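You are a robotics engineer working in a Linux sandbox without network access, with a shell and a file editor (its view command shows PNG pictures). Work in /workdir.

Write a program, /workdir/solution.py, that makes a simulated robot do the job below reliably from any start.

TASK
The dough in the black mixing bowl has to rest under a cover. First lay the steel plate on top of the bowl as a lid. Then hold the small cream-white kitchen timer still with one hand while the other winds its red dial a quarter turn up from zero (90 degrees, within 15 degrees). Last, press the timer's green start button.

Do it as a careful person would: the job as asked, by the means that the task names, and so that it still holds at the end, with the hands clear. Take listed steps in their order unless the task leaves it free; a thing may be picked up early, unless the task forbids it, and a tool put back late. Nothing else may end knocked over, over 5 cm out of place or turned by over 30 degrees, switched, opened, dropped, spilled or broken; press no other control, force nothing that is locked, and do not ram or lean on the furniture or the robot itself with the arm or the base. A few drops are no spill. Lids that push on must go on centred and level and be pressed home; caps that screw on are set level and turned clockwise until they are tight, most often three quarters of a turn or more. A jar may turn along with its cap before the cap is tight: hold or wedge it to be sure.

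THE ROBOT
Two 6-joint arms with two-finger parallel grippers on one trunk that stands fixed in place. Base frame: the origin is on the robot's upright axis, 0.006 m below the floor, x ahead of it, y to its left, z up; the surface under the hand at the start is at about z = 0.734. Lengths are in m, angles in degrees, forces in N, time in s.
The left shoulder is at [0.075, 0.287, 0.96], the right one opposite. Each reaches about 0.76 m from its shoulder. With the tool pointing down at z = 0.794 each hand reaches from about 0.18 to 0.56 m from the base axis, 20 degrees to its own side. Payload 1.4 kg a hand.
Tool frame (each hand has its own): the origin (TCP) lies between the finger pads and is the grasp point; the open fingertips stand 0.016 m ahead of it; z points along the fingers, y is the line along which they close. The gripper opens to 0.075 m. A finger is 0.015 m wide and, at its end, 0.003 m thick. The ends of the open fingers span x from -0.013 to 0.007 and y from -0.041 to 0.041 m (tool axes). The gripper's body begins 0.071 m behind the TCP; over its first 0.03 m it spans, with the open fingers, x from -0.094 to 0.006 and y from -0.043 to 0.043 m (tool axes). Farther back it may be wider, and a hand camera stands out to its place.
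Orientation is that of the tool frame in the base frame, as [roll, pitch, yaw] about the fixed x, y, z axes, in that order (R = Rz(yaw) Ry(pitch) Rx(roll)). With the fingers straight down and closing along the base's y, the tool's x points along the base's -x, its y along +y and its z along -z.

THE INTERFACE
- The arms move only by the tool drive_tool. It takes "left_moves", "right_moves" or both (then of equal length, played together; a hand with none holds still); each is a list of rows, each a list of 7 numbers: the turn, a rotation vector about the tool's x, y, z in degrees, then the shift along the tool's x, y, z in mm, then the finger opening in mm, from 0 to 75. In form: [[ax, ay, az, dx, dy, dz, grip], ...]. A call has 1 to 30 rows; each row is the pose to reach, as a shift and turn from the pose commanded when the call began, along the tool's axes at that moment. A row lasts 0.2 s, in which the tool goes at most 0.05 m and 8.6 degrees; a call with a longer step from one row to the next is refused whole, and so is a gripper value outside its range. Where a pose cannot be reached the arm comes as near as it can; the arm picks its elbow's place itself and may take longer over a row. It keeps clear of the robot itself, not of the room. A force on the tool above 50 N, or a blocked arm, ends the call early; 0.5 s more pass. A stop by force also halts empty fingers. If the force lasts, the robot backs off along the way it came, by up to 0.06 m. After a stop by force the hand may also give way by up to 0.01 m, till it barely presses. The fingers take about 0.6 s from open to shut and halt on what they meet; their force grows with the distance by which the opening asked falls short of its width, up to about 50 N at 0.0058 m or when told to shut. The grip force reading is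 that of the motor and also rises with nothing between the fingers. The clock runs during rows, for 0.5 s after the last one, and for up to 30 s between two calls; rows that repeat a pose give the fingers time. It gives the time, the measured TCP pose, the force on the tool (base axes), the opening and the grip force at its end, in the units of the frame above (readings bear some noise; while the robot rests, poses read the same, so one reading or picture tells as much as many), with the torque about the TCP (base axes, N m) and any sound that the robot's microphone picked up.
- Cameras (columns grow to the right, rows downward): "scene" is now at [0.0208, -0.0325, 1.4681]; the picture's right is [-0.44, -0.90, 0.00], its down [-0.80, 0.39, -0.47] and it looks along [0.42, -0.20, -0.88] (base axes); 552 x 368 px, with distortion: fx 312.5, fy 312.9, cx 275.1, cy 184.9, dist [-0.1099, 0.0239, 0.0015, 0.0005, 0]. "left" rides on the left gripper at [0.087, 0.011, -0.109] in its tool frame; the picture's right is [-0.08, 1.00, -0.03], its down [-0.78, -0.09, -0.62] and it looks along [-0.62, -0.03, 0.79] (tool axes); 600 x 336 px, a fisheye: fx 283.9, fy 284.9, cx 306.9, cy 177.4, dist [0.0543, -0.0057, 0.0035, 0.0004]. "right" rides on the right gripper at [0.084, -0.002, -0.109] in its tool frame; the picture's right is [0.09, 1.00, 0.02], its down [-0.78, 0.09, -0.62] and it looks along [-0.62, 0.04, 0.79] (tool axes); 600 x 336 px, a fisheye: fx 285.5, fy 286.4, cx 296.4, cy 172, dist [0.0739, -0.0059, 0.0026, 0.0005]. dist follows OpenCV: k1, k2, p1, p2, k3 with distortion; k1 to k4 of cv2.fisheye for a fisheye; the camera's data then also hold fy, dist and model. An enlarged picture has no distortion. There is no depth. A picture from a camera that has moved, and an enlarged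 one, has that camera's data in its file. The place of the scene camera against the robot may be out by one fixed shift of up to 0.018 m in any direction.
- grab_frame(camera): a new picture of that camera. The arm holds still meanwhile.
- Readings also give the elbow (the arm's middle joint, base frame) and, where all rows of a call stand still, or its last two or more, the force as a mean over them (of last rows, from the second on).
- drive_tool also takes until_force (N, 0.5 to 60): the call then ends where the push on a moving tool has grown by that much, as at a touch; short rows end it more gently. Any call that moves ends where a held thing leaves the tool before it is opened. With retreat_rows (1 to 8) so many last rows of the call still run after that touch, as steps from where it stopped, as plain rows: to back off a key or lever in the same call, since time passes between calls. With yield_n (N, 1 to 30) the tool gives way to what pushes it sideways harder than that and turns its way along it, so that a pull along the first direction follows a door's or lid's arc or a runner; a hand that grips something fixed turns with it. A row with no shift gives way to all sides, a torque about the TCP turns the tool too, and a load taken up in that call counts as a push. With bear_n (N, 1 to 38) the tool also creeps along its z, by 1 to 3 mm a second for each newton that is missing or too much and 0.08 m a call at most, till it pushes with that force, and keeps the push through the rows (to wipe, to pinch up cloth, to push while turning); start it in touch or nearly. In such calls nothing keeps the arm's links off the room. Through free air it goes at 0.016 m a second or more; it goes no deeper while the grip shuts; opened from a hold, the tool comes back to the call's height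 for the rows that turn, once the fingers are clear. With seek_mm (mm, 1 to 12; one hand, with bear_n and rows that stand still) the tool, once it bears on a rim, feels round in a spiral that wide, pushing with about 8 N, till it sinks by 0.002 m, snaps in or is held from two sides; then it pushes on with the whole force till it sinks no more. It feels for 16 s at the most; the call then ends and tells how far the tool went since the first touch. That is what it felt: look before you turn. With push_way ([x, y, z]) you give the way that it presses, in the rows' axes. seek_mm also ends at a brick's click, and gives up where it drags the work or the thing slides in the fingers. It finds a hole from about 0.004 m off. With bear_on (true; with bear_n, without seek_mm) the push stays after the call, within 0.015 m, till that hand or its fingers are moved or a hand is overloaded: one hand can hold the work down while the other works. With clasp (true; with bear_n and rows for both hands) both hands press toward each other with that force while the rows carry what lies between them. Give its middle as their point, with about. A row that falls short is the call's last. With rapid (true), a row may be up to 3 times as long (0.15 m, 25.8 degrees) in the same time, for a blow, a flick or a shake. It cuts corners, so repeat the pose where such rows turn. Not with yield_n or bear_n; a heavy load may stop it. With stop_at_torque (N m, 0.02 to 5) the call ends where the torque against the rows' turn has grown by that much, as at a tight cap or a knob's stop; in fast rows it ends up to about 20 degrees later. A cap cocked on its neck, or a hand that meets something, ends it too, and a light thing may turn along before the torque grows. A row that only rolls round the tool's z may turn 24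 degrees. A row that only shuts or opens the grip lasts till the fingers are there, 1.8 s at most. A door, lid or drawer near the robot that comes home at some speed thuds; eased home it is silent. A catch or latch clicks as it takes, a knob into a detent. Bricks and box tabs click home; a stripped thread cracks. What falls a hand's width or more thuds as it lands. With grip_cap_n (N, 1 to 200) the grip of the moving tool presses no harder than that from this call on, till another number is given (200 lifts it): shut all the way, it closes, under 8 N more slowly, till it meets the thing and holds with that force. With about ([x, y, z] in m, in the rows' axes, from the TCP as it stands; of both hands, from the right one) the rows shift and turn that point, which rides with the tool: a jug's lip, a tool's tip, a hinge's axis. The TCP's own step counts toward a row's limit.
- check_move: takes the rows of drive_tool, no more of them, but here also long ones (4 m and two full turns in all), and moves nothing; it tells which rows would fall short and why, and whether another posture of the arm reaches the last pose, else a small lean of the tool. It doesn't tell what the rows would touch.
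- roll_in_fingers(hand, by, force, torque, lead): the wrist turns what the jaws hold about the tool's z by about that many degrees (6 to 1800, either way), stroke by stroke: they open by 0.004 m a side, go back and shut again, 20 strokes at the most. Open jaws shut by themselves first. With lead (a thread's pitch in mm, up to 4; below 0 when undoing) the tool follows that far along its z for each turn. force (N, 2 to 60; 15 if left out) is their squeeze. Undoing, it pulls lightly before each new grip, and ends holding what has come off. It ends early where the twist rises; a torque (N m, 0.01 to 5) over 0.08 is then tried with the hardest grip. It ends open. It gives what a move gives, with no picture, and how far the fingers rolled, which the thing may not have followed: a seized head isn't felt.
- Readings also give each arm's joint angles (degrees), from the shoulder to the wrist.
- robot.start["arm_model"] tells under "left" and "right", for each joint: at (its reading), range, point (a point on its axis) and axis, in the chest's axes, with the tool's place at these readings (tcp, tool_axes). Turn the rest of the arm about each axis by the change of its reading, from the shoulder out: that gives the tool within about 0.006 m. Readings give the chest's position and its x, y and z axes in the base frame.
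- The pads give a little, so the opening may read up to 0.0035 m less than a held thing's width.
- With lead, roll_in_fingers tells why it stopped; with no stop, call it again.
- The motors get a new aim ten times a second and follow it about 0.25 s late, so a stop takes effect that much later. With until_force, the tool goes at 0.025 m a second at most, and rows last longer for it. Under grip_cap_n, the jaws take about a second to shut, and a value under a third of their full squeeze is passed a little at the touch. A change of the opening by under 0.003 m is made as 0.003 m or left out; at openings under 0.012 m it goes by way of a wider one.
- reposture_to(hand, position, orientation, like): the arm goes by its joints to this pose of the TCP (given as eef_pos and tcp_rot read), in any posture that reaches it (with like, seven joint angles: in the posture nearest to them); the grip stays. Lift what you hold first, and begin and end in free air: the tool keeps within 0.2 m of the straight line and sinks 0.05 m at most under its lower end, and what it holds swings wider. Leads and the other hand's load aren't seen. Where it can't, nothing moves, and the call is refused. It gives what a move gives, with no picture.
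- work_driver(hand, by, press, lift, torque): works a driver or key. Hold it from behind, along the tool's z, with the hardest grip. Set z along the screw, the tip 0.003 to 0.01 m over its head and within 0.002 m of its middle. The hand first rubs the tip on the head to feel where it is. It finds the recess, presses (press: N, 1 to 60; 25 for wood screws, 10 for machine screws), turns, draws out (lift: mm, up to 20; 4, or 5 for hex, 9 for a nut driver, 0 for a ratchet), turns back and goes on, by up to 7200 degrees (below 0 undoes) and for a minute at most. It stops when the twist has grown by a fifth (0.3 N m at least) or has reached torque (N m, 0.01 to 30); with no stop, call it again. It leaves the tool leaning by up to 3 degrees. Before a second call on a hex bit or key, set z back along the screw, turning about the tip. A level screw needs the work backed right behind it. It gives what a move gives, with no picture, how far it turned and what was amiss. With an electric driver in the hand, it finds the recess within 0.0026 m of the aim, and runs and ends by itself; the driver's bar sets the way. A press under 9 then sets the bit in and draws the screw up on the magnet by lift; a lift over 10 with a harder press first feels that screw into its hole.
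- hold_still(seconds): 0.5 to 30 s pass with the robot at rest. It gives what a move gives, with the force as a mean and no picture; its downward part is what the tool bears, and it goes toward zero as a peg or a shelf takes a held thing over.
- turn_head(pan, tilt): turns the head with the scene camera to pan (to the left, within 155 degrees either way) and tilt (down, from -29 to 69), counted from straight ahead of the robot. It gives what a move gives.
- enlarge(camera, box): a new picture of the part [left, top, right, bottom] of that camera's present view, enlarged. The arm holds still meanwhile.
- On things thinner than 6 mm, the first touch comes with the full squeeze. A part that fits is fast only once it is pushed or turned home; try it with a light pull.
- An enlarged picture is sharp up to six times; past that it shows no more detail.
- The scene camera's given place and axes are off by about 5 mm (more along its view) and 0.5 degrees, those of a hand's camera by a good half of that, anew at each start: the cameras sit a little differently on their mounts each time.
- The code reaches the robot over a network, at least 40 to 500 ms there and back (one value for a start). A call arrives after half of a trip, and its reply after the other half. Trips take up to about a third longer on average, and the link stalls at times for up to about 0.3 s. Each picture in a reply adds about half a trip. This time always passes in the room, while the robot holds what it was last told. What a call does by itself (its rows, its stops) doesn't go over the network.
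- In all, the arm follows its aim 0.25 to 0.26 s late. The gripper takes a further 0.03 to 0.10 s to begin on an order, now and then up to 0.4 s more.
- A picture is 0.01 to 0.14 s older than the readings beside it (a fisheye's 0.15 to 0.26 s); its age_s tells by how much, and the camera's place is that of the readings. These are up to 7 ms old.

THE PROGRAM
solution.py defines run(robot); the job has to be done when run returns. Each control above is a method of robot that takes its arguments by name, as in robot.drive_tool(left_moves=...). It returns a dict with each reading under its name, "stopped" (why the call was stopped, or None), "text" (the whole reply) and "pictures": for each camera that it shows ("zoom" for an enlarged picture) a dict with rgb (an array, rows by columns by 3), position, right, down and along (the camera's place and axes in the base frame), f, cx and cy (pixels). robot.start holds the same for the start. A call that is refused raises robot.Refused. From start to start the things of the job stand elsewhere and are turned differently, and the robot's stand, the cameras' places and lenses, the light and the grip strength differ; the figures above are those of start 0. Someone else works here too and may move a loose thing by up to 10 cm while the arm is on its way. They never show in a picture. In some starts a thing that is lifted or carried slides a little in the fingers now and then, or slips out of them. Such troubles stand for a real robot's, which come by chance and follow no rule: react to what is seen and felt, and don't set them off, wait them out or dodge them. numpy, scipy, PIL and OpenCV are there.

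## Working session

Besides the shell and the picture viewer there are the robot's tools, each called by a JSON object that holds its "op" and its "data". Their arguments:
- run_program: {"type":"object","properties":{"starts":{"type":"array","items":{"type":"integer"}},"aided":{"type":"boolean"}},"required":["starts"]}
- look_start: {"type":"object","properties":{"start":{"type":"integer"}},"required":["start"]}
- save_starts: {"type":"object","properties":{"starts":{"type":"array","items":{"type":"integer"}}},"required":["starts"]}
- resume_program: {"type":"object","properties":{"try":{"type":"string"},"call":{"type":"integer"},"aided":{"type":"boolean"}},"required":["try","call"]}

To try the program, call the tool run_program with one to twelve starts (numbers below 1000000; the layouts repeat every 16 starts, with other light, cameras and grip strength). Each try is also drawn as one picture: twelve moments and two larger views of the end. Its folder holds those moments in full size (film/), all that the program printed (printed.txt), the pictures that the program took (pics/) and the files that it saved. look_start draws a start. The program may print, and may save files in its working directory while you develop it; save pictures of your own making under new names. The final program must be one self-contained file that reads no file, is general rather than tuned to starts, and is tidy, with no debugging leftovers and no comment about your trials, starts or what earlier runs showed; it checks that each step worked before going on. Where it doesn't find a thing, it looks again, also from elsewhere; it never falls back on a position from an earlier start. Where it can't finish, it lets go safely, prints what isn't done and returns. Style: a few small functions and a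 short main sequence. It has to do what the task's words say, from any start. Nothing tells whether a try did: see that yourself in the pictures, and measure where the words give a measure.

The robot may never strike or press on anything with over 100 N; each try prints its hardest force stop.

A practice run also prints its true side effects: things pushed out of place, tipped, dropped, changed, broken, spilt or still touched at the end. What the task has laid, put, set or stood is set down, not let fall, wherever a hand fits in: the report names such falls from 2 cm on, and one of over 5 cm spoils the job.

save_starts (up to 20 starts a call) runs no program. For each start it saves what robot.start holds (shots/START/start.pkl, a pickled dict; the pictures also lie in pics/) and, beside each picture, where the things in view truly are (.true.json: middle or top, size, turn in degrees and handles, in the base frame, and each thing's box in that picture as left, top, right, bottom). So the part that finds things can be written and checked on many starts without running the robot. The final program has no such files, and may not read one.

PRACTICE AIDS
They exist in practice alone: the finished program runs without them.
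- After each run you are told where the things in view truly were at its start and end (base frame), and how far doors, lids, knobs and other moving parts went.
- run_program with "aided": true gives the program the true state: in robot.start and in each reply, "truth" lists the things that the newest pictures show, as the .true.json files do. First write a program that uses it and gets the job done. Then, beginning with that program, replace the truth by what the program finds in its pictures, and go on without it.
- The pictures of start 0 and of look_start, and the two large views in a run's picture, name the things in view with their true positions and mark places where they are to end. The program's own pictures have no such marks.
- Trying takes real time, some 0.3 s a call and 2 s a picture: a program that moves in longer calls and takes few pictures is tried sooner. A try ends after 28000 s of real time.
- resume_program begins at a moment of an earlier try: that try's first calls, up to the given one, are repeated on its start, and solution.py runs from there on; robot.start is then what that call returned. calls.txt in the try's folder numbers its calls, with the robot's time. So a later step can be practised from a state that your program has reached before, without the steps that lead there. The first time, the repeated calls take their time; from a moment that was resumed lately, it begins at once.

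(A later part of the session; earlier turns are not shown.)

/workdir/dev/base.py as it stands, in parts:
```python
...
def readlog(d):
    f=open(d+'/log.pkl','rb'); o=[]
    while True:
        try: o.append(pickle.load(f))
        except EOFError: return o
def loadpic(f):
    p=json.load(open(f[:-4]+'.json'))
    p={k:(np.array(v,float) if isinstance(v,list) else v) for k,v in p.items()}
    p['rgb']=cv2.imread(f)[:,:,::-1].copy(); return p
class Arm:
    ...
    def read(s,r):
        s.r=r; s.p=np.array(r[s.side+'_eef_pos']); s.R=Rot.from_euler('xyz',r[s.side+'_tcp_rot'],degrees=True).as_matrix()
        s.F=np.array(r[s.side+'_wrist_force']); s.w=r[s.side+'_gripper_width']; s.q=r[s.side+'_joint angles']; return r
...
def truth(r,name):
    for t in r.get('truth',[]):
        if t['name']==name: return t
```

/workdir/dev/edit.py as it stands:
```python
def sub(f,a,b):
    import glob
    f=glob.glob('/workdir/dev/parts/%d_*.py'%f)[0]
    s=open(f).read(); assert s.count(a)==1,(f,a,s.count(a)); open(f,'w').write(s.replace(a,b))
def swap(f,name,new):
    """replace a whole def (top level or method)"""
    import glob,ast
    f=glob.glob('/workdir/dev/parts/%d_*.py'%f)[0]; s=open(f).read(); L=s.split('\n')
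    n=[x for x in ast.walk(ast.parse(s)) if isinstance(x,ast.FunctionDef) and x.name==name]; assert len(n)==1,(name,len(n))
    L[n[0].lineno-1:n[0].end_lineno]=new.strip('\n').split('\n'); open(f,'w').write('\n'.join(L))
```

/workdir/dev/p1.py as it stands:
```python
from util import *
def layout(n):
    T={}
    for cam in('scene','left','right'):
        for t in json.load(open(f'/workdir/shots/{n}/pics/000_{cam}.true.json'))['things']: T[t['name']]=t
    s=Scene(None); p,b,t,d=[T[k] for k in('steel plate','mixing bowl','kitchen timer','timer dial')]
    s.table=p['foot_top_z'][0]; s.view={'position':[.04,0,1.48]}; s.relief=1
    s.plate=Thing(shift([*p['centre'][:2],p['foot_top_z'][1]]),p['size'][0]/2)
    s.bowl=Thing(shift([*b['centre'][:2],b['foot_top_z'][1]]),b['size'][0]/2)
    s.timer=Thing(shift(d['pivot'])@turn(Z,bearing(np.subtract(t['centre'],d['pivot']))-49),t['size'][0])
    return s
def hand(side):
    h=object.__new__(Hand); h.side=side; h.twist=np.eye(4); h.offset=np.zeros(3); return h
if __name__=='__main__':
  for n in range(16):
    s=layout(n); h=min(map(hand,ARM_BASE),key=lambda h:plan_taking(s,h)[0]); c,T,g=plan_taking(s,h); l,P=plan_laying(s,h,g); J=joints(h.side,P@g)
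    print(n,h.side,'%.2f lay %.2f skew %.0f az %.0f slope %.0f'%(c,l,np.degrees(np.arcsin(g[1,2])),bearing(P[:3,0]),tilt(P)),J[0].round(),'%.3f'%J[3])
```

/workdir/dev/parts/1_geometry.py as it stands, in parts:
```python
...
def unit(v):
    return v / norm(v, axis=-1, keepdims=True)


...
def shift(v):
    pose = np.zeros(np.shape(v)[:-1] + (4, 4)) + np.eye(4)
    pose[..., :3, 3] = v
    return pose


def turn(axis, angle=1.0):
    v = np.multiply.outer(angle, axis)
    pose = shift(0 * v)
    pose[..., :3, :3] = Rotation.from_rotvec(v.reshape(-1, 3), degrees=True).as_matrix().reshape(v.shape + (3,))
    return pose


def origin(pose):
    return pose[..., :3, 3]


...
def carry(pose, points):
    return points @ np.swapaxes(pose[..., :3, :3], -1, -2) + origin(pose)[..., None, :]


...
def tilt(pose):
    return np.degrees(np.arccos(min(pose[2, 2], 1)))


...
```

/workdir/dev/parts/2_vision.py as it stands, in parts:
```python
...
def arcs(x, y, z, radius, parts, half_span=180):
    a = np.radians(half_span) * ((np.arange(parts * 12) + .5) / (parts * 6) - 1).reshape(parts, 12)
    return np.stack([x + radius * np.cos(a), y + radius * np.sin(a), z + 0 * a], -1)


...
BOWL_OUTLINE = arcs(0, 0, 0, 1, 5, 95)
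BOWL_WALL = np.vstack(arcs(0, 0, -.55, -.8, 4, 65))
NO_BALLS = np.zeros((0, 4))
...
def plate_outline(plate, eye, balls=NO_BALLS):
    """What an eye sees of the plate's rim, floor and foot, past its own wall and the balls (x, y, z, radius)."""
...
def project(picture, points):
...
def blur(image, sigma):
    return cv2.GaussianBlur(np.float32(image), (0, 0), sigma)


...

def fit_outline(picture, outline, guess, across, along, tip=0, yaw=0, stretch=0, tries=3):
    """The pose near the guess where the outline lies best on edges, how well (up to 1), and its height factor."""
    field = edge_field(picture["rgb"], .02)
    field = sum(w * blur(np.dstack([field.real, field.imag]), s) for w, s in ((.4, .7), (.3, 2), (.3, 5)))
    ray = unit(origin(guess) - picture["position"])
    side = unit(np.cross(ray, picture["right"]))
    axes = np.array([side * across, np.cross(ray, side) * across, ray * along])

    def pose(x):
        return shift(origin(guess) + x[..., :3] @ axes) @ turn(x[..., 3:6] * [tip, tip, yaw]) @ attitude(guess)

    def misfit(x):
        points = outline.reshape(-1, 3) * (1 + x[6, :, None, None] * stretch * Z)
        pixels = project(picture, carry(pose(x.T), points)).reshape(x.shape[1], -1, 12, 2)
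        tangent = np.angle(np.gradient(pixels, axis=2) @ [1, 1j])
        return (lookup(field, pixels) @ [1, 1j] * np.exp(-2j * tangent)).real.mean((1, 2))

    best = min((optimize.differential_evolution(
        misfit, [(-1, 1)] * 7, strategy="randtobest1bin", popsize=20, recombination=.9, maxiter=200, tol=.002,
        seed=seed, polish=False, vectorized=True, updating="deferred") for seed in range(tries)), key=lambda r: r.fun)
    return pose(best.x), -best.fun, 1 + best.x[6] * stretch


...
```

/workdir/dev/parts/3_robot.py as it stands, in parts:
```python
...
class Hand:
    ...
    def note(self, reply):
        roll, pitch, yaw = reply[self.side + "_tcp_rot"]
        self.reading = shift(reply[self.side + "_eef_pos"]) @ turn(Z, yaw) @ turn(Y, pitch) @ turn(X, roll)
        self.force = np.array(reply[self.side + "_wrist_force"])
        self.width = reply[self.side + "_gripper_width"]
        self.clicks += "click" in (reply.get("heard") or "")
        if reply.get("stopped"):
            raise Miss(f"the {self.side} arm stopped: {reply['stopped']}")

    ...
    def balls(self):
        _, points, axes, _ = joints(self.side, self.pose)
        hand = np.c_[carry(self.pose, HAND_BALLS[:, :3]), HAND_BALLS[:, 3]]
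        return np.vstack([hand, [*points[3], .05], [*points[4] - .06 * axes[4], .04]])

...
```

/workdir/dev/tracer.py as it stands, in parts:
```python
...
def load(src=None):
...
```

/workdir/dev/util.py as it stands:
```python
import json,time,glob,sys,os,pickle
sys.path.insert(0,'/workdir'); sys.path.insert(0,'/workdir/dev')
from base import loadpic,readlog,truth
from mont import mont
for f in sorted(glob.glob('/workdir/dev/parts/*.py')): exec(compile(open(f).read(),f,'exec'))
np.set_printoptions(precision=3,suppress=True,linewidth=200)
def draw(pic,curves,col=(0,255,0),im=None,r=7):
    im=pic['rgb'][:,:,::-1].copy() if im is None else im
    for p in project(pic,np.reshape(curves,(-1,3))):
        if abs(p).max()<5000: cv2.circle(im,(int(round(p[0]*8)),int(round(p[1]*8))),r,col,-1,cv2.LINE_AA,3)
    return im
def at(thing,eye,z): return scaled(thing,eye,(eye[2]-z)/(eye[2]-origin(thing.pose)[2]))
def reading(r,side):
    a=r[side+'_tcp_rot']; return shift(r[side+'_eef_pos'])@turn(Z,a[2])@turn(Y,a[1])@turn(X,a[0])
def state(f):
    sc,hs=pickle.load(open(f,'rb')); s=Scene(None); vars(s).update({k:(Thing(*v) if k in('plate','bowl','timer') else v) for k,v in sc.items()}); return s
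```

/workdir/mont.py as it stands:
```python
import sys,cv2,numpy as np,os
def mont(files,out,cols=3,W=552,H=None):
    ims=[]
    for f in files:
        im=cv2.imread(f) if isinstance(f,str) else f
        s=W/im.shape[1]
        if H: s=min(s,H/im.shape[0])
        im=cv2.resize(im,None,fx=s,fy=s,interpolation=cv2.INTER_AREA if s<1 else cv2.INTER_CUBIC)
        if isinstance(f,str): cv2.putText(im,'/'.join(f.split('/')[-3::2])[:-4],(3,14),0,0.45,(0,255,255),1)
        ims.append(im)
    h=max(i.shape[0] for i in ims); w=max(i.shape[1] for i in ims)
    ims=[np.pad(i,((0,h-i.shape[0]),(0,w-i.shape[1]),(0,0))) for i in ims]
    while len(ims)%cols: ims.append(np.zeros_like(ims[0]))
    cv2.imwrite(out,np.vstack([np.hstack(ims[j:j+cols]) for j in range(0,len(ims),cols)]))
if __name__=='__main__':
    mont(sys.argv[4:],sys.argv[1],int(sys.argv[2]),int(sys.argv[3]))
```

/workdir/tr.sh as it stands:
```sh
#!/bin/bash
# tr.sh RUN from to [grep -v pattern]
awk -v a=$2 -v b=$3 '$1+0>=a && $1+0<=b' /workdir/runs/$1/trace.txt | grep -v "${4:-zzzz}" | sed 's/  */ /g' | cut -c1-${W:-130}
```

```bash
cd /workdir && cat > dev/pic.py <<'E'
# pic.py cols W RUN:n,n,n ...   montage of the pictures taken at (or last before) these trace call numbers
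from util import *
def picfile(run,n):
    d='/workdir/runs/'+run; calls=[e[0] for e in readlog(d) if e[1] in('grab_frame','enlarge')]
    pics=sorted((f for f in glob.glob(d+'/pics/*.png') if '/000_' not in f),key=lambda f:int(f.split('/')[-1].split('_')[0]))[-len(calls):]
    return pics[max(i for i,c in enumerate(calls) if c<=n)]
if __name__=='__main__':
    if os.path.exists('/workdir/pics/a.png'): os.remove('/workdir/pics/a.png')
    mont([picfile(a.split(':')[0],int(n)) for a in sys.argv[3:] for n in a.split(':')[1].split(',')],'/workdir/pics/a.png',int(sys.argv[1]),int(sys.argv[2]))
E
./tr.sh 013_start9 199 206; python dev/pic.py 3 560 013_start10:297,305,316,319 013_start9:202,205
```

```text
199 fit 15 q 0.70 k 1.05 d [ 17.1 10.7 -28.6] [ 0. 0. -0.2] tilt 0.0
199 dial -1
199 survey plate [583.3 746.2 898.7] 117.5 bowl [577.5 747.9 874.1] 97.1 timer [445.9 384.5 794.8] 89.8 wound -1 tilt 0.1
199 == timer_set False
199 plan 0.62 left 90 az 46 lean 10 az 51 lean 63 [ 55.8 74.2 58.1 -15.2 -4.4 92.2]
200 swing r [331.3 275.7 968.6] F [-3.8 -6.3 0.8] w 74.9 
201 fingers r [330.5 276.3 969. ] F [-1.2 -1.4 0.4] w 74.9 
202 fit 15 q 0.56 k 1.00 d [-10. -1.7 10.8] [ 3.8 -1.1 1.4] tilt 4.0
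202 fit 15 q 0.56 k 1.00 d [ 3. 2.5 -1.7] [ 4. -1.4 1.3] tilt 4.3
202 dial 3
202 learn right [ 8.9 22.2 8.4] [-3.8 1.1 -1.4]
203 swing l [390.4 327.4 962.8] F [-4. -0.1 -0.4] w 45.8 
204 fingers l [390.3 327.4 963.1] F [ 0.5 0.6 -0.2] w 74.9 
205 fit 15 q 0.17 k 1.00 d [-24.7 -6.6 26.5] [ -9.9 -4.9 -15. ] tilt 11.0
206 park l [390.8 327.6 980.2] F [-4.2 0.5 -2.2] w 74.9 
```

View /workdir/pics/a.png

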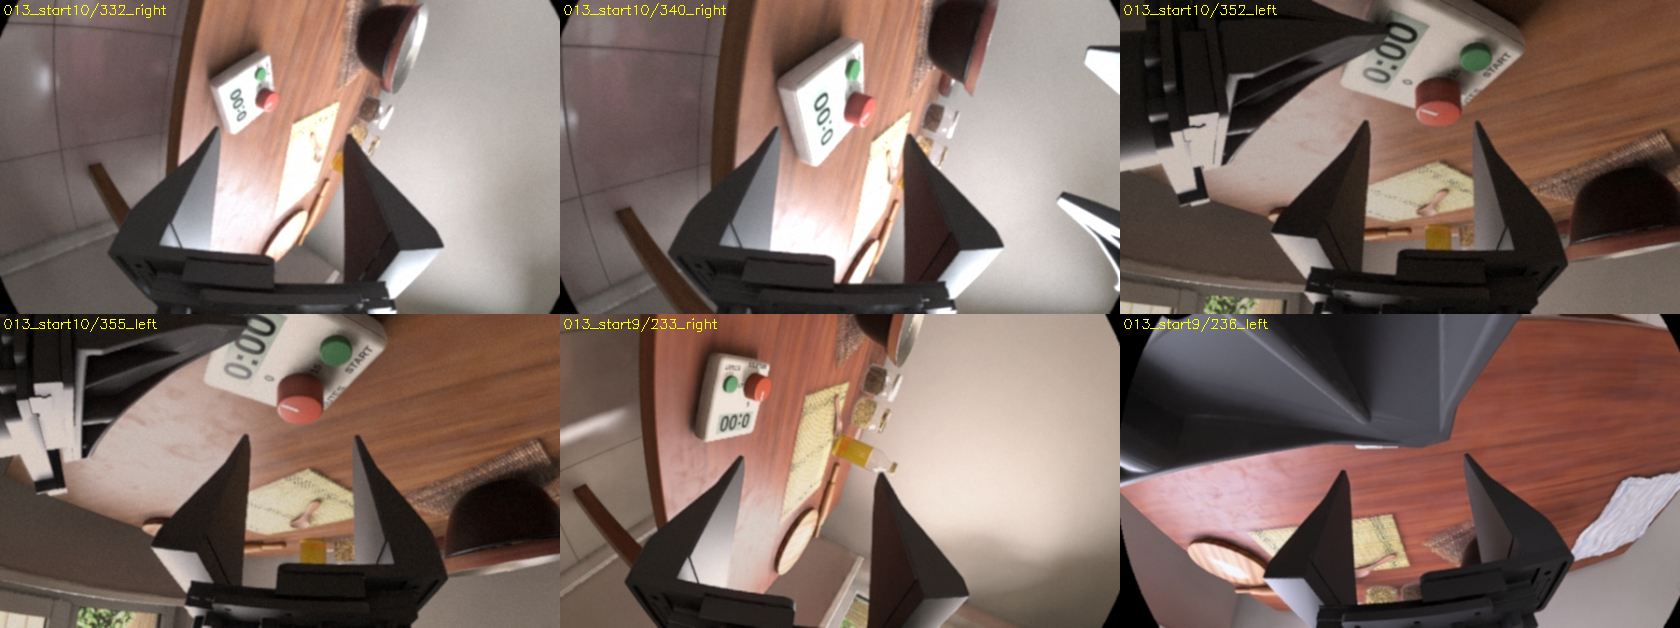

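```bash
cd /workdir && ./tr.sh 013_start9 27 76 "wall\|take\|dial\|rescale"; echo; ./tr.sh 013_start10 28 35 "take\|dial"; echo; ./tr.sh 013_start10 96 161 "wall\|dial\| touch\| reach\|draw_b"
```

```text
27 touch l [390.2 430.6 806.5] F [-6.3 1.3 7.5] w 26.2 
27 touched [ 2.9 -0.2 -2.3]
28 fingers l [397.4 432. 802.9] F [-0.6 0.1 3.2] w 4.2 
29 fingers l [397.4 432. 802.9] F [-1.7 -0.2 2.6] w 4.2 
30 reach l [386.2 427.3 835.2] F [-1.1 -0.1 -4. ] w 4.5 
31 reach l [396.8 433.4 851. ] F [ 3.2 3.6 -4. ] w 4.5 
32 fit 19 q 0.75 k 1.00 d [ 9.6 7.5 -4.5] [1. 2.1 0. ] tilt 3.4
32 plate-seat [ -64.1 -324. -54.5] tilt 3.4
33 reach l [393.5 433.5 943.6] F [-0.3 -1.6 -5.7] w 4.5 
34 reach l [396.1 434. 947.4] F [-3.1 -2.7 -3.3] w 4.5 
35 reach l [397.3 434. 947.3] F [-5.7 -4.7 -4. ] w 4.5 
35 lay 0.21 az 24 slope 0
36 reach l [464.5 674.8 944.7] F [-6.8 -9.7 -4.6] w 5.1 
37 reach l [459.6 682.8 945.2] F [ 3.2 4.1 -0.1] w 5.1 
38 fit 18 q 0.63 k 1.00 d [ 7.9 -1.6 -15.8] [-2.1 5.9 -0. ] tilt 6.5
38 plate-seat [-20.8 -25.6 45.2] tilt 6.5
38 learn left [ 8.6 -11.3 20.6] [-2.4 6.4 0. ]
39 lay 0.18 az 20 slope 0
40 reach l [471.3 696.5 922.4] F [-5.6 -8.3 -1.6] w 4.8 
41 reach l [470.2 697.3 922.8] F [ 0.2 -1.2 0. ] w 4.8 
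42 reach l [471.9 699.1 920.7] F [-5.5 -8.6 -1. ] w 4.8 
43 touch l [471.5 699.5 918.7] F [-4.1 -7.4 2. ] w 4.5 
44 touch l [472.9 697.9 915.3] F [0.3 0.3 1.5] w 4.2 
45 touch l [472.3 698.2 914. ] F [-0.5 -1.9 0.3] w 3.8 
46 touch l [471.9 698.1 912.6] F [ 0. -1.4 1. ] w 3.8 
47 touch l [470.9 698.5 912.2] F [4.4 4.7 1.7] w 3.8 
48 touch l [470.8 696.5 911.2] F [0.3 0. 2.4] w 2.6 
49 touch l [471.5 696. 910.6] F [0.5 0. 2. ] w 2.6 
50 touch l [471.9 696.5 909.4] F [4.3 4. 4.2] w 2.6 
50 touched [ 2.8 0.7 10.1]
51 fit 19 q 0.66 k 1.00 d [ 8.4 17.2 6.5] [ 7.2 -8. -0. ] tilt 12.1
51 plate-seat [10.1 15.4 20.3] tilt 12.1
51 learn left [ 0.1 -9.6 -6.9] [ 4.8 -1.7 0.2]
52 seat_plate l [475.3 706.5 903. ] F [-1.2 -3.2 0.2] w 2.6 
52 lay 0.29 az 28 slope 0
53 reach l [476.3 685. 914. ] F [-5. -5. -2.8] w 2.6 
54 reach l [476.1 682.9 916. ] F [ 6.4 11. 1.2] w 2.6 
55 reach l [475.2 681.4 916. ] F [ 3.6 5.5 -1. ] w 2.6 
56 touch l [477.6 681.5 913.5] F [5.5 9. 1. ] w 2.6 
57 touch l [478.1 681.6 912.8] F [4.8 6.6 1.1] w 2.6 
58 touch l [478.5 682. 912.4] F [ 7.2 10.6 2.5] w 2.6 
59 touch l [478.5 681.9 911.3] F [4.9 4.8 2.5] w 2.6 
60 touch l [478.3 682. 911.1] F [1.3 3.5 0.7] w 2.6 
61 touch l [478.4 682.1 910.8] F [2.9 5.7 2.3] w 2.6 
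61 touched [ 2.1 0.1 11.5]
62 fit 18 q 0.71 k 1.00 d [-12.1 -5.5 2.6] [ 0.4 -2.2 -0. ] tilt 3.4
62 plate-seat [0.2 5.9 5.6] tilt 3.4
62 learn left [ -6.8 -4. -22.9] [ 5.2 -3.9 0.3]
62 == seat_plate None
63 fingers l [476.3 689.9 899.9] F [1.2 0.4 1.2] w 17.3 
64 draw_back l [472.6 689.1 895.6] F [4.7 6.2 0.8] w 17.3 
65 draw_back l [473.8 688.6 896.8] F [0.4 0.6 0. ] w 17.3 
66 draw_back l [474. 689. 898.2] F [5.7 7.2 0.1] w 17.3 
67 draw_back l [474.1 688.8 898.2] F [ 1.7 2.1 -1.4] w 17.3 
68 draw_back l [473.3 688.5 899.8] F [-2.8 -4.4 -2.9] w 17.3 
69 draw_back l [472.9 687.5 902.2] F [ 1.8 1.6 -3.1] w 17.3 
70 draw_back l [472.1 687.2 906.4] F [ 1.3 2.7 -1.8] w 17.3 
71 draw_back l [446.5 674.5 952.9] F [3.6 3.7 0.2] w 17.3 
72 park l [442.3 663.2 975.4] F [-1.1 -1.4 -3.5] w 17.3 
73 swing l [ 60.8 520.3 1021.2] F [2.5 4.1 2.8] w 17.3 
75 fit 26 q 0.71 k 1.00 d [-0. 1.6 -3.1] [-0. 0.1 0. ] tilt 0.1
76 fit 15 q 0.68 k 1.09 d [ 4.4 4.5 -9.1] [0. 0. 0.7] tilt 0.0
76 survey plate [581.2 751.3 906.9] 116.2 bowl [571.3 740.5 880.9] 96.0 timer [275.5 547.9 803.3] 88.8 wound 0 tilt 0.1
76 == bowl_covered False

28 fit 5 q 0.84 k 1.00 d [ 6.4 5.7 -6.1] [ 0. 0. -0.] tilt 0.0
28 wall [31.9 40.6 54.3 65.2]
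28 survey plate [536.5 352.2 801.8] 114.1 bowl [696.8 604.1 879.6] 94.1 timer [337.6 552.7 803.7] 83.2 wound 1 tilt 1.2
28 == bowl_covered False
29 swing l [366.1 334.8 979.5] F [3.2 4.2 1. ] w 50.4 
30 fit 26 q 0.67 k 1.00 d [-4.3 -4.9 9.1] [ 0.3 -1.7 -0. ] tilt 2.8
30 rescale 0.995 table 0.784 plate 0.227 timer 0.0827
30 learn left [11.2 5.3 -0.7] [-0.3 1.7 -0. ]
32 fit 25 q 0.60 k 1.00 d [-1.7 1.9 0.3] [ 0.4 0.1 -0. ] tilt 1.3
32 rescale 1.000 table 0.785 plate 0.227 timer 0.0827
32 learn left [12.6 4.9 -1.9] [-0.7 1.6 -0. ]
33 reach l [400.4 361.4 837.6] F [-1.3 0.4 2.5] w 49.9 
34 reach l [401.9 358.4 837. ] F [-1.9 1.2 3.7] w 49.9 
35 fit 24 q 0.50 k 1.00 d [102. -14.1 63.6] [-9. 9. -0.] tilt 11.7
35 rescale 0.824 table 0.910 plate 0.187 timer 0.0681
35 learn left [-138. -35.3 17.2] [ 8.3 -7.4 0.1]

96 fingers l [412.8 349. 802.8] F [-1.6 -1.1 4.2] w 3.4 
97 fingers l [412.8 349. 802.8] F [-2.4 0.5 3.6] w 3.4 
97 == take_plate 
101 fit 18 q 0.71 k 1.00 d [ 9.2 8.6 -4.8] [-2.2 -2.2 0. ] tilt 4.2
101 plate-seat [-169.2 -242.2 -51.3] tilt 4.2
104 lay 0.32 az 28 slope 0
108 fit 16 q 0.52 k 1.00 d [ 4.2 -2.5 -19.4] [ 3.9 -10.7 -0. ] tilt 10.9
108 plate-seat [-32.9 -26.4 40.9] tilt 10.9
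108 learn left [-27.2 -19.3 -43.3] [ 2.6 -9. -0.1]
109 lay 2.11 az 44 slope 5
119 fit 9 q 0.52 k 1.00 d [ 3.6 6.9 -10.5] [-2.7 -3.8 -0. ] tilt 8.6
119 plate-seat [-15.4 -8.4 14. ] tilt 8.6
119 learn left [-51.3 -23.8 -45.6] [ -0.1 -12.8 0.2]
120 seat_plate l [595.8 507.3 936.5] F [-11.5 -6.2 -6.1] w 2.7 
120 lay 3.71 az 44 slope 8
134 fit 10 q 0.50 k 1.00 d [-2.7 4.5 -6.6] [ 0.8 1.3 -0. ] tilt 6.7
134 plate-seat [-11.5 0.4 10.9] tilt 6.7
134 learn left [-49.8 -19.4 -50.2] [ 0.6 -11.5 0.1]
135 lay 3.54 az 44 slope 8
144 fit 10 q 0.51 k 1.00 d [ 5.8 5.9 -8.7] [-0.1 -2.7 0. ] tilt 9.5
144 plate-seat [-10.6 -4. 15.5] tilt 9.5
144 learn left [-56.7 -19.6 -61.6] [ 0.5 -14.2 0.2]
145 lay 4.88 az 48 slope 8
154 fit 9 q 0.51 k 1.00 d [ 7.9 1.5 -6.9] [ 1.6 -0.3 0. ] tilt 11.4
154 plate-seat [-5.5 -6. 18.6] tilt 11.4
154 learn left [-52.1 -23.2 -69.2] [ 2.1 -14.5 -0. ]
154 == seat_plate None
155 fingers l [620.1 516.9 919.9] F [ 0.9 1. -1.7] w 17.8 
158 swing l [ 58.7 521.3 1019.1] F [1.6 5. 3. ] w 17.8 
160 fit 26 q 0.66 k 1.00 d [ 6. 1.2 -5.4] [-0. -0.2 0. ] tilt 0.2
161 fit 15 q 0.62 k 1.14 d [ 24.4 43.6 -58.5] [ 0. 0. -2.] tilt 0.0
161 survey plate [718.5 624.4 908.5] 113.6 bowl [693.7 601.8 882.3] 93.5 timer [336.2 550.5 806.8] 82.8 wound -1 tilt 0.2
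161 == bowl_covered False
161 take left 2.27 [ 31.3 53.2 64.5 21.5 -22.8 -111.4] lean 46
161 take right 600705818.10 [ 55.1 83.6 13.8 37.7 8.7 126.6] lean 46
161 take left 2.27 [ 31.3 53.2 64.5 21.5 -22.8 -111.4] lean 46
```

```bash
cd /workdir && cat > dev/seat.py <<'E'
# true plate against the bowl (radial, tangential, height over seat, tilt) at each look / release in aided runs
import sys,glob,re; from base import *
for d in sorted(sum([glob.glob('/workdir/runs/'+a) for a in sys.argv[1:]],[])):
    L=readlog(d); T=open(d+'/trace.txt').read().split('\n'); bowl=None; rel={}
    for n,name,kw,r in L:
        bowl=truth(r,'mixing bowl') or bowl; p=truth(r,'steel plate')
        if p and bowl:
            v=(np.array(p['centre'])-bowl['centre'])*1000; rel[n]='%d,%d,%d t%s'%(v[0],v[1],1000*(p['centre'][2]-p['size'][2]/2-bowl['foot_top_z'][1]),p['tilt'])
    print(d[14:]); last=''
    for l in T:
        if not l or not l[0].isdigit(): continue
        n=int(l.split()[0])
        if 'plate-seat' in l:
            v=[float(x) for x in re.findall(r'-?\d+\.\d*',l)]
            if abs(v[0])+abs(v[1])<120: print('   ',n,'rest' if 'touched' in last else 'air ','seen %d,%d,%d t%d'%tuple(np.round(v)),' true',rel.get(n))
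        if '== seat_plate' in l: print('      release',[rel.get(n+k) for k in(1,3,5,9,13)])
        if 'bowl_covered' in l and n>30: print('   ',l,rel.get(n))
        if ' fit ' not in l: last=l
E
python dev/seat.py '01[23]*'; python dev/pic.py 3 560 013_start10:35,108,119
```

```text
012_start0
    50 air  seen -27,-5,43 t7  true -11,-12,39 t1
    61 rest seen 22,-6,8 t6  true 22,-5,6 t6
    74 rest seen 10,4,1 t0  true 0,4,7 t1
    87 rest seen 7,2,2 t2  true -7,1,14 t1
      release ['0,7,0 t0', '0,7,0 t0', '0,7,0 t0', '0,7,0 t0', '0,7,0 t0']
    95 == bowl_covered True 0,7,0 t0
012_start5
    36 air  seen 2,6,44 t2  true -4,6,45 t2
    50 rest seen -2,3,5 t3  true -3,4,4 t3
      release ['-3,4,0 t0', '-6,0,0 t0', '-6,0,0 t0', '-6,0,0 t0', '-6,0,0 t0']
    58 == bowl_covered True -6,0,0 t0
012_start9
    54 air  seen -4,-4,42 t1  true -5,-4,40 t1
    67 rest seen 3,2,5 t3  true 3,4,4 t3
      release ['3,5,0 t0', '3,4,0 t0', '3,4,0 t0', '3,4,0 t0', '3,4,0 t0']
    75 == bowl_covered True 3,4,0 t0
013_start1
    57 air  seen -10,-5,37 t2  true -11,-5,35 t2
    72 rest seen 1,-4,8 t5  true 1,-5,5 t4
      release ['1,-6,0 t0', '1,-6,0 t0', '1,-6,0 t0', '1,-6,0 t0', '1,-6,0 t0']
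    85 == bowl_covered True 1,-6,0 t0
013_start10
    47 == bowl_covered False -154,-248,-98 t0
    79 == bowl_covered False -169,-245,-98 t0
    108 air  seen -33,-26,41 t11  true -8,-5,39 t2
    119 rest seen -15,-8,14 t9  true 21,23,5 t5
    134 rest seen -12,0,11 t7  true 20,25,9 t8
    144 rest seen -11,-4,16 t10  true 24,21,15 t7
    154 rest seen -6,-6,19 t11  true 24,20,23 t7
      release ['25,24,0 t0', '25,24,0 t0', '25,24,0 t0', '25,24,0 t0', '25,24,0 t0']
    161 == bowl_covered False 25,24,0 t0
    177 air  seen -1,28,53 t2  true 12,39,41 t2
    182 air  seen -4,-10,47 t3  true 6,-1,36 t1
    192 rest seen -1,0,12 t7  true 10,8,6 t5
      release ['11,8,0 t0', '11,8,0 t0', '11,8,0 t0', '11,8,0 t0', '11,8,0 t0']
    205 == bowl_covered True 11,8,0 t0
013_start3
    55 air  seen -22,-6,44 t2  true -6,-4,30 t1
    66 rest seen 0,3,10 t6  true 16,2,3 t4
      release ['16,2,0 t0', '16,2,0 t0', '16,2,0 t0', '16,2,0 t0', '16,2,0 t0']
    77 == bowl_covered False 16,2,0 t0
    97 air  seen 24,27,48 t3  true 17,27,48 t2
    103 air  seen -17,1,46 t1  true -22,3,46 t1
    115 rest seen -5,-2,6 t3  true -2,-2,3 t3
      release ['-2,-2,0 t0', '-2,-2,0 t0', '-2,-2,0 t0', '-2,-2,0 t0', '-2,-2,0 t0']
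    125 == bowl_covered True -2,-2,0 t0
013_start9
    38 air  seen -21,-26,45 t6  true 2,1,20 t6
    51 rest seen 10,15,20 t12  true 25,30,8 t13
    62 rest seen 0,6,6 t3  true 12,12,2 t2
      release ['11,12,0 t0', '11,12,0 t0', '11,12,0 t0', '11,12,0 t0', '11,12,0 t0']
    76 == bowl_covered False 11,12,0 t0
    93 air  seen -3,27,50 t3  true 4,28,41 t2
    98 air  seen -12,-9,44 t1  true -5,-6,35 t1
    108 rest seen -1,8,6 t4  true 7,8,3 t2
    119 rest seen 9,4,3 t2  true 10,-1,3 t2
    134 rest seen 5,-1,5 t3  true 7,-6,5 t3
      release ['7,-7,0 t0', '7,-7,0 t0', '7,-7,0 t0', '7,-7,0 t0', '7,-7,0 t0']
    147 == bowl_covered True 7,-7,0 t0
```

View /workdir/pics/a.png

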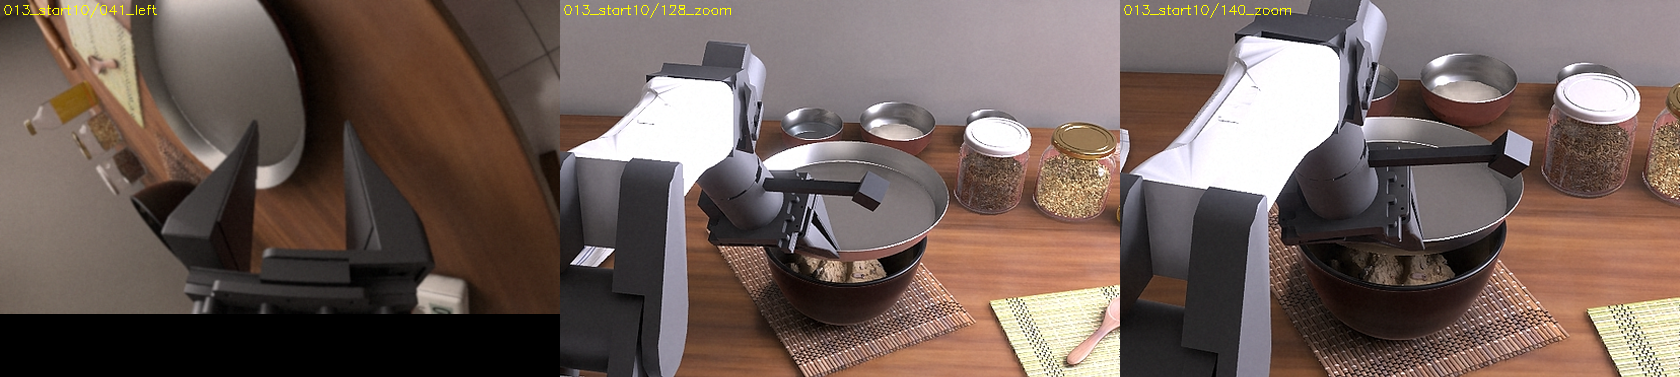

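```bash
cd /workdir/dev && cat > t14.py <<'E'
# offline set of watch_plate pictures
from pic import *
import re
out=[]
for d in sorted(glob.glob('/workdir/runs/01[0-9]*')):
    if '011' in d: continue
    L={e[0]:e for e in readlog(d)}; side=None
    st=sorted(glob.glob(d+'/state*.pkl'),key=lambda f:int(re.findall(r'\d+',f)[-1]))
    if len(st)<3: continue
    s=state(st[-1]); T=open(d+'/trace.txt').read().split('\n')
    n=[int(l.split()[0]) for l in T if 'bowl_covered True' in l] or [81]; end=np.array(truth(L[n[0]][3],'steel plate')['centre'])
    k=s.plate.size*2/truth(L[n[0]][3],'steel plate')['size'][0]
    for l in T:
        m=re.match(r'(\d+)\s+\w+ ([lr]) \[',l)
        if m: side={'l':'left','r':'right'}[m[2]]; rd=reading(L[int(m[1])][3],side)
        if 'plate-seat' in l:
            n=int(l.split()[0]); t=truth(L[n][3],'steel plate')
            out.append(dict(f=picfile(d[14:],n),n=n,side=side,rd=rd,c=origin(s.plate.pose)+(t['centre']-end)*k,tilt=t['tilt'],size=s.plate.size))
pickle.dump(out,open('watch.pkl','wb')); print(len(out))
E
python t14.py; cat > t15.py <<'E'
from p1 import *
D=pickle.load(open('watch.pkl','rb')); rng=np.random.default_rng(1); ims=[]
for d in D:
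    p=loadpic(d['f']); eye=p['position']; h=hand(d['side']); h.reading=d['rd']; o=[]
    g=Thing(shift(d['c']+rng.normal(0,.012,3)*[1,1,.4])@turn(rng.normal(0,2,3)),d['size'])
    for across,tip in (.08,12),(.04,6):
        ol=plate_outline(g,eye,h.balls()); pose,q,_=fit_outline(p,ol,g.pose,across,.012,tip)
        e=norm(origin(at(Thing(pose,1),eye,d['c'][2]).pose)-d['c'])*1000; o.append((q,e,tilt(pose)))
        if e>9 and len(ims)<8: ims.append(draw(p,carry(pose,ol.reshape(-1,3)),r=9))
    if max(x[1] for x in o)>6: print(d['f'][14:27],d['n'],len(ol),'t',d['tilt'],*['| q %.2f e %.0f t %.0f'%x for x in o])
os.remove('../pics/a.png'); ims and mont(ims,'../pics/a.png',4,420)
E
time python t15.py
```

```text
44
013_start10/p 67 19 t 2 | q 0.67 e 7 t 1 | q 0.67 e 7 t 1
013_start10/p 119 12 t 5 | q 0.60 e 34 t 8 | q 0.59 e 34 t 8
013_start10/p 134 12 t 8 | q 0.58 e 38 t 9 | q 0.58 e 38 t 9
013_start10/p 144 10 t 7 | q 0.63 e 44 t 12 | q 0.55 e 59 t 7
013_start10/p 154 11 t 7 | q 0.62 e 50 t 15 | q 0.57 e 66 t 6
013_start10/p 177 12 t 2 | q 0.49 e 95 t 12 | q 0.53 e 1 t 2
013_start10/p 192 20 t 5 | q 0.68 e 7 t 7 | q 0.68 e 1 t 5
real	0m39.323s
user	0m39.184s
sys	0m0.288s
```

View /workdir/pics/a.png

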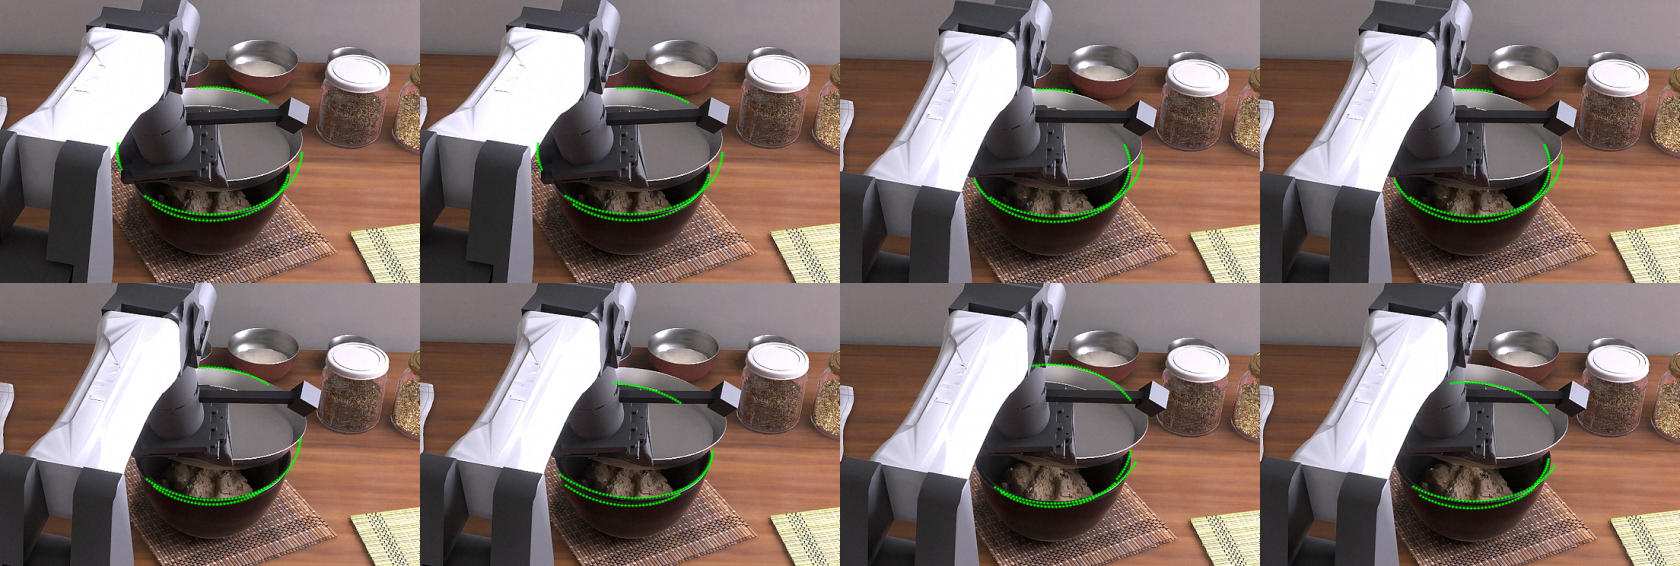

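```bash
cd /workdir/dev && python - <<'E'
from edit import *
sub(2,"stretch=0, tries=3):","stretch=0, tries=3, decoy=None):")
sub(2,'''    field = sum(w * blur(np.dstack([field.real, field.imag]), s) for w, s in ((.4, .7), (.3, 2), (.3, 5)))
''','''    field = np.dstack([field.real, field.imag])
    if decoy is not None:
        cv2.polylines(field, [np.int32(project(picture, decoy).round())], False, (0, 0), 9)
    field = sum(w * blur(field, s) for w, s in ((.4, .7), (.3, 2), (.3, 5)))
''')
sub(2,"BOWL_WALL = np.vstack(arcs(0, 0, -.55, -.8, 4, 65))","BOWL_NEAR_RIM, BOWL_WALL = np.vstack(arcs(0, 0, 0, -.985, 5, 95)), np.vstack(arcs(0, 0, -.55, -.8, 4, 65))")
E
sed -i "s/size=s.plate.size))/size=s.plate.size,bowl=tuple(s.bowl)))/" t14.py; python t14.py
sed -i "s/across,.012,tip)/across,.012,tip,decoy=carry(d['bowl'][0],BOWL_NEAR_RIM*d['bowl'][1]))/; s/(.08,12),(.04,6)/(.08,12),(.04,9)/; s/^os.remove.*/print(np.sort(Q).round(2)[:12],np.sort(Ee).round()[-25:])/; s/ims=\[\]/ims=[];Q=[];Ee=[]/; s/o.append((q,e,tilt(pose)))/o.append((q,e,tilt(pose))); Q.append(q); Ee.append(e)/" t15.py; python t15.py
cat > t16.py <<'E'
from pic import *
s=state('/workdir/runs/013_start10/state28.pkl'); p=loadpic(picfile('013_start10',35)); pl=s.plate
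for a,b,t,k in (.11,.1,9,5),(.035,.03,5,3),(.05,.05,9,3):
    pose,q,_=fit_outline(p,plate_outline(pl,p['position']),pl.pose,a,b,t,tries=k); print(q,origin(pose)-origin(pl.pose),tilt(pose))
E
python t16.py
```

```text
44
010_start14/p 75 19 t 3 | q 0.46 e 7 t 2 | q 0.46 e 7 t 2
012_start9/pi 67 17 t 3 | q 0.58 e 9 t 0 | q 0.58 e 9 t 0
013_start10/p 67 19 t 2 | q 0.67 e 7 t 1 | q 0.67 e 6 t 1
013_start10/p 101 24 t 4 | q 0.61 e 6 t 3 | q 0.61 e 6 t 3
013_start10/p 119 12 t 5 | q 0.47 e 99 t 13 | q 0.48 e 6 t 6
[0.45 0.45 0.46 0.46 0.47 0.48 0.51 0.51 0.52 0.52 0.53 0.53] [ 4.  4.  4.  4.  4.  4.  4.  5.  5.  5.  5.  5.  5.  6.  6.  6.  6.  6.  6.  7.  7.  7.  9.  9. 99.]
0.45377108020362683 [ 0.08  -0.015  0.079] 11.016981490222014
0.42871460809043527 [-0.007 -0.003  0.01 ] 3.371468234072661
0.42879370110219295 [-0.007 -0.003  0.01 ] 3.320501504882679
```

```bash
cd /workdir && W=90 ./tr.sh 012_start0 51 88 "fit\|wall\|lay\|learn"; cd dev; for v in "9,.4" "6,0"; do python - <<E
import re
s=open('t15.py').read().replace("D=pickle","""src=open('parts/2_vision.py').read().replace('cv2.polylines(field, [np.int32(project(picture, decoy).round())], False, (0, 0), 9)','field*=cv2.polylines(np.ones_like(field), [np.int32(project(picture, decoy).round())], False, (V[1],V[1]), V[0])'); V=$v; exec(src)\nD=pickle""",1).replace('(.08,12),(.04,9)','(.06,9),')
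exec(s)
E
done
```

```text
52 reach r [ 599.8 -116.8 868.9] F [-14.6 -3.2 -2.6] w 2.6 
53 reach r [ 599.8 -116.5 869.3] F [-6. -1.4 -1.6] w 2.6 
54 reach r [ 598.1 -116.7 864.9] F [ 1.4 -0.6 -0.7] w 2.6 
55 touch r [ 598.6 -117. 856.9] F [-14.1 -3.3 -1.4] w 2.6 
56 touch r [ 599.8 -116.7 856.4] F [-1.9 -1. 1.1] w 2.6 
57 touch r [ 601.4 -116. 855.2] F [3.3 0.5 0.9] w 2.6 
58 touch r [ 604.1 -116. 851.6] F [-9.3 -1.7 -1.4] w 2.6 
59 touch r [ 603.6 -116.4 851.7] F [-8.1 -0.8 -0.6] w 2.6 
60 touch r [ 603. -115.6 851.9] F [ 9.1 0.9 -0.1] w 2.6 
60 touched [5.7 1.8 7.4]
61 plate-seat [22.1 -6.4 8.4] tilt 5.5
62 seat_plate r [ 608.7 -126.4 867.1] F [ 5.3 0.2 -2.2] w 2.6 
63 reach r [ 601.5 -135.7 855.7] F [ 9. 2.3 -1.4] w 2.4 
64 reach r [ 599.1 -136.6 856.9] F [ 2.6 0.6 -2.4] w 2.4 
65 reach r [ 603.5 -136.5 860.5] F [ 0.3 0.6 -3.9] w 2.4 
66 touch r [ 609.3 -135. 862.5] F [ 7.2 1.2 -2.5] w 2.4 
67 touch r [ 606.1 -135.8 856.1] F [-4.5 -0.1 -2.8] w 2.4 
68 touch r [ 606.2 -135.6 856.2] F [ 0.4 0.2 -2.7] w 2.4 
69 touch r [ 608. -135.5 856.9] F [ 3. -0.6 -1. ] w 2.4 
70 touch r [ 609.3 -135. 856.3] F [ 5.7 1.2 -1.8] w 2.4 
71 touch r [ 607.6 -135.1 853.9] F [ 4.4 1.3 -1.6] w 2.4 
72 touch r [ 607.9 -135.3 852.9] F [-7.8 0. -0.9] w 2.4 
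73 touch r [ 608. -135.2 852.9] F [ 1.8 0.6 -1. ] w 2.4 
73 touched [1.7 1. 8.4]
74 plate-seat [9.7 3.8 0.6] tilt 0.4
75 seat_plate r [ 609.3 -134.8 848.7] F [-8.3 -0.5 -4.6] w 2.4 
76 reach r [ 612.9 -142.1 864.3] F [ 0.8 1.2 -4.2] w 2.4 
77 touch r [ 612.9 -141.3 864.8] F [-1.9 -0.9 -3.7] w 2.4 
78 touch r [ 612.7 -141.4 863.2] F [ 5.3 1.4 -1. ] w 2.4 
79 touch r [ 610.5 -141.9 858.2] F [ 4.3 1.1 -0.5] w 2.4 
80 touch r [ 610.4 -141.7 855.6] F [ 5. 0.7 -1.2] w 2.4 
81 touch r [ 610.3 -141.4 853.8] F [ 1.1 -0.5 -1. ] w 2.4 
82 touch r [ 612.2 -141.4 854.3] F [ 2.2 0.8 -0.9] w 2.4 
83 touch r [ 612.1 -141.3 854. ] F [-1.3 -0.3 -0.7] w 2.4 
84 touch r [ 612. -141.2 853.6] F [-3.5 0. -0.3] w 2.4 
85 touch r [ 611.3 -141.9 850.6] F [1.1 0.9 0. ] w 2.4 
86 touch r [ 612.1 -141.5 849.8] F [-6.4 -0.7 -1. ] w 2.4 
86 touched [2. 0.4 5.3]
87 plate-seat [6.7 1.8 2.4] tilt 1.6
87 == seat_plate None
88 fingers r [ 622.3 -136.6 847.7] F [-2.3 -0.1 -0.4] w 17.8 
010_start14/p 75 19 t 3 | q 0.49 e 8 t 2
013_start10/p 67 19 t 2 | q 0.67 e 6 t 1
013_start10/p 101 24 t 4 | q 0.61 e 6 t 3
013_start10/p 119 12 t 5 | q 0.44 e 100 t 10
[0.44 0.46 0.49 0.51 0.53 0.53 0.56 0.56 0.57 0.57 0.58 0.58] [  3.   3.   3.   3.   3.   3.   3.   3.   3.   3.   3.   3.   3.   3.   4.   4.   5.   5.   5.   5.   6.   6.   6.   8. 100.]
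010_start14/p 75 19 t 3 | q 0.50 e 7 t 1
012_start9/pi 67 17 t 3 | q 0.60 e 9 t 0
013_start10/p 67 19 t 2 | q 0.67 e 6 t 1
013_start10/p 101 24 t 4 | q 0.61 e 6 t 3
[0.46 0.49 0.5  0.51 0.53 0.54 0.55 0.56 0.57 0.58 0.58 0.58] [3. 3. 3. 3. 3. 3. 3. 3. 3. 3. 3. 3. 4. 4. 5. 5. 5. 5. 5. 6. 6. 6. 6. 7. 9.]
```

```bash
cd /workdir/dev && cat > t17.py <<'E'
from util import *
import re
for d in sorted(sum([glob.glob('/workdir/runs/'+a) for a in sys.argv[1:]],[])):
    L={e[0]:e for e in readlog(d)}
    for l in open(d+'/trace.txt'):
        if '== take_plate' in l:
            n=int(l.split()[0]); side=list(L[n][2])[0][:-6]; P=[truth(L[k][3],'steel plate') for k in(n-9,n-2,n,n+3)]; R=reading(L[n][3],side); R0=reading(L[n-2][3],side)
            inw=unit(R[:3,1]*(1-Z))*np.sign(dot(R[:3,1],np.array(P[2]['centre'])-origin(R))); tx=np.cross(Z,inw); tx*=np.sign(dot(tx,R[:3,0])); B=np.array([inw,tx,Z])
            print(d[14:],side,'skew %.0f'%np.degrees(np.arcsin(R[2,0]/.866)),'w %.1f'%(1000*L[n][3][side+'_gripper_width']),'plate(in,toolx)',*[(B@np.subtract(P[i+1]['centre'],P[i]['centre'])*1000)[:2].round() for i in range(3)],'yaw',[p['yaw']-P[0]['yaw'] for p in P[1:]],'hand',(B@(origin(R)-origin(R0))*1000).round())
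E
python t17.py '010_start14' '01[23]*'
```

```text
012_start0 right skew -3 w 2.6 plate(in,toolx) [0. 0.] [  1. -10.] [-1.  1.] yaw [0.0, -7.0, -6.0] hand [ 5. -6. -5.]
012_start5 right skew 7 w 3.5 plate(in,toolx) [0. 0.] [  6. -11.] [-1. -2.] yaw [0.0, -8.0, -8.0] hand [ 6.  0. -5.]
012_start9 left skew -2 w 2.9 plate(in,toolx) [0. 0.] [ 6. -2.] [0. 0.] yaw [0.0, 1.0, 1.0] hand [ 6. -1. -5.]
013_start1 left skew 26 w 4.8 plate(in,toolx) [0. 0.] [  2. -18.] [-1.  3.] yaw [0.0, 12.0, 12.0] hand [ 0.  6. -4.]
013_start10 left skew 16 w 5.0 plate(in,toolx) [0. 0.] [ 4. -8.] [ 1. -0.] yaw [0.0, 5.0, 5.0] hand [ 6.  2. -4.]
013_start10 left skew 16 w 3.4 plate(in,toolx) [0. 0.] [  5. -12.] [4. 6.] yaw [0.0, 6.0, 5.0] hand [ 6.  2. -4.]
013_start10 left skew 35 w 5.0 plate(in,toolx) [ 1. -1.] [  5. -19.] [-1. -0.] yaw [0.0, 12.0, 11.0] hand [3. 2. 3.]
013_start3 left skew 31 w 6.7 plate(in,toolx) [0. 0.] [  5. -12.] [3. 3.] yaw [0.0, 7.0, 6.0] hand [ 4.  6. -1.]
013_start3 left skew 36 w 6.7 plate(in,toolx) [0. 0.] [  8. -24.] [ 0. -1.] yaw [0.0, 14.0, 14.0] hand [3. 2. 2.]
013_start9 left skew -1 w 4.2 plate(in,toolx) [0. 0.] [ 7. -7.] [-2. -3.] yaw [0.0, 4.0, 5.0] hand [ 7. -3. -4.]
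013_start9 left skew 34 w 6.4 plate(in,toolx) [5. 2.] [  6. -14.] [ 2. -6.] yaw [4.0, 14.0, 15.0] hand [ 4.  3. -3.]
```

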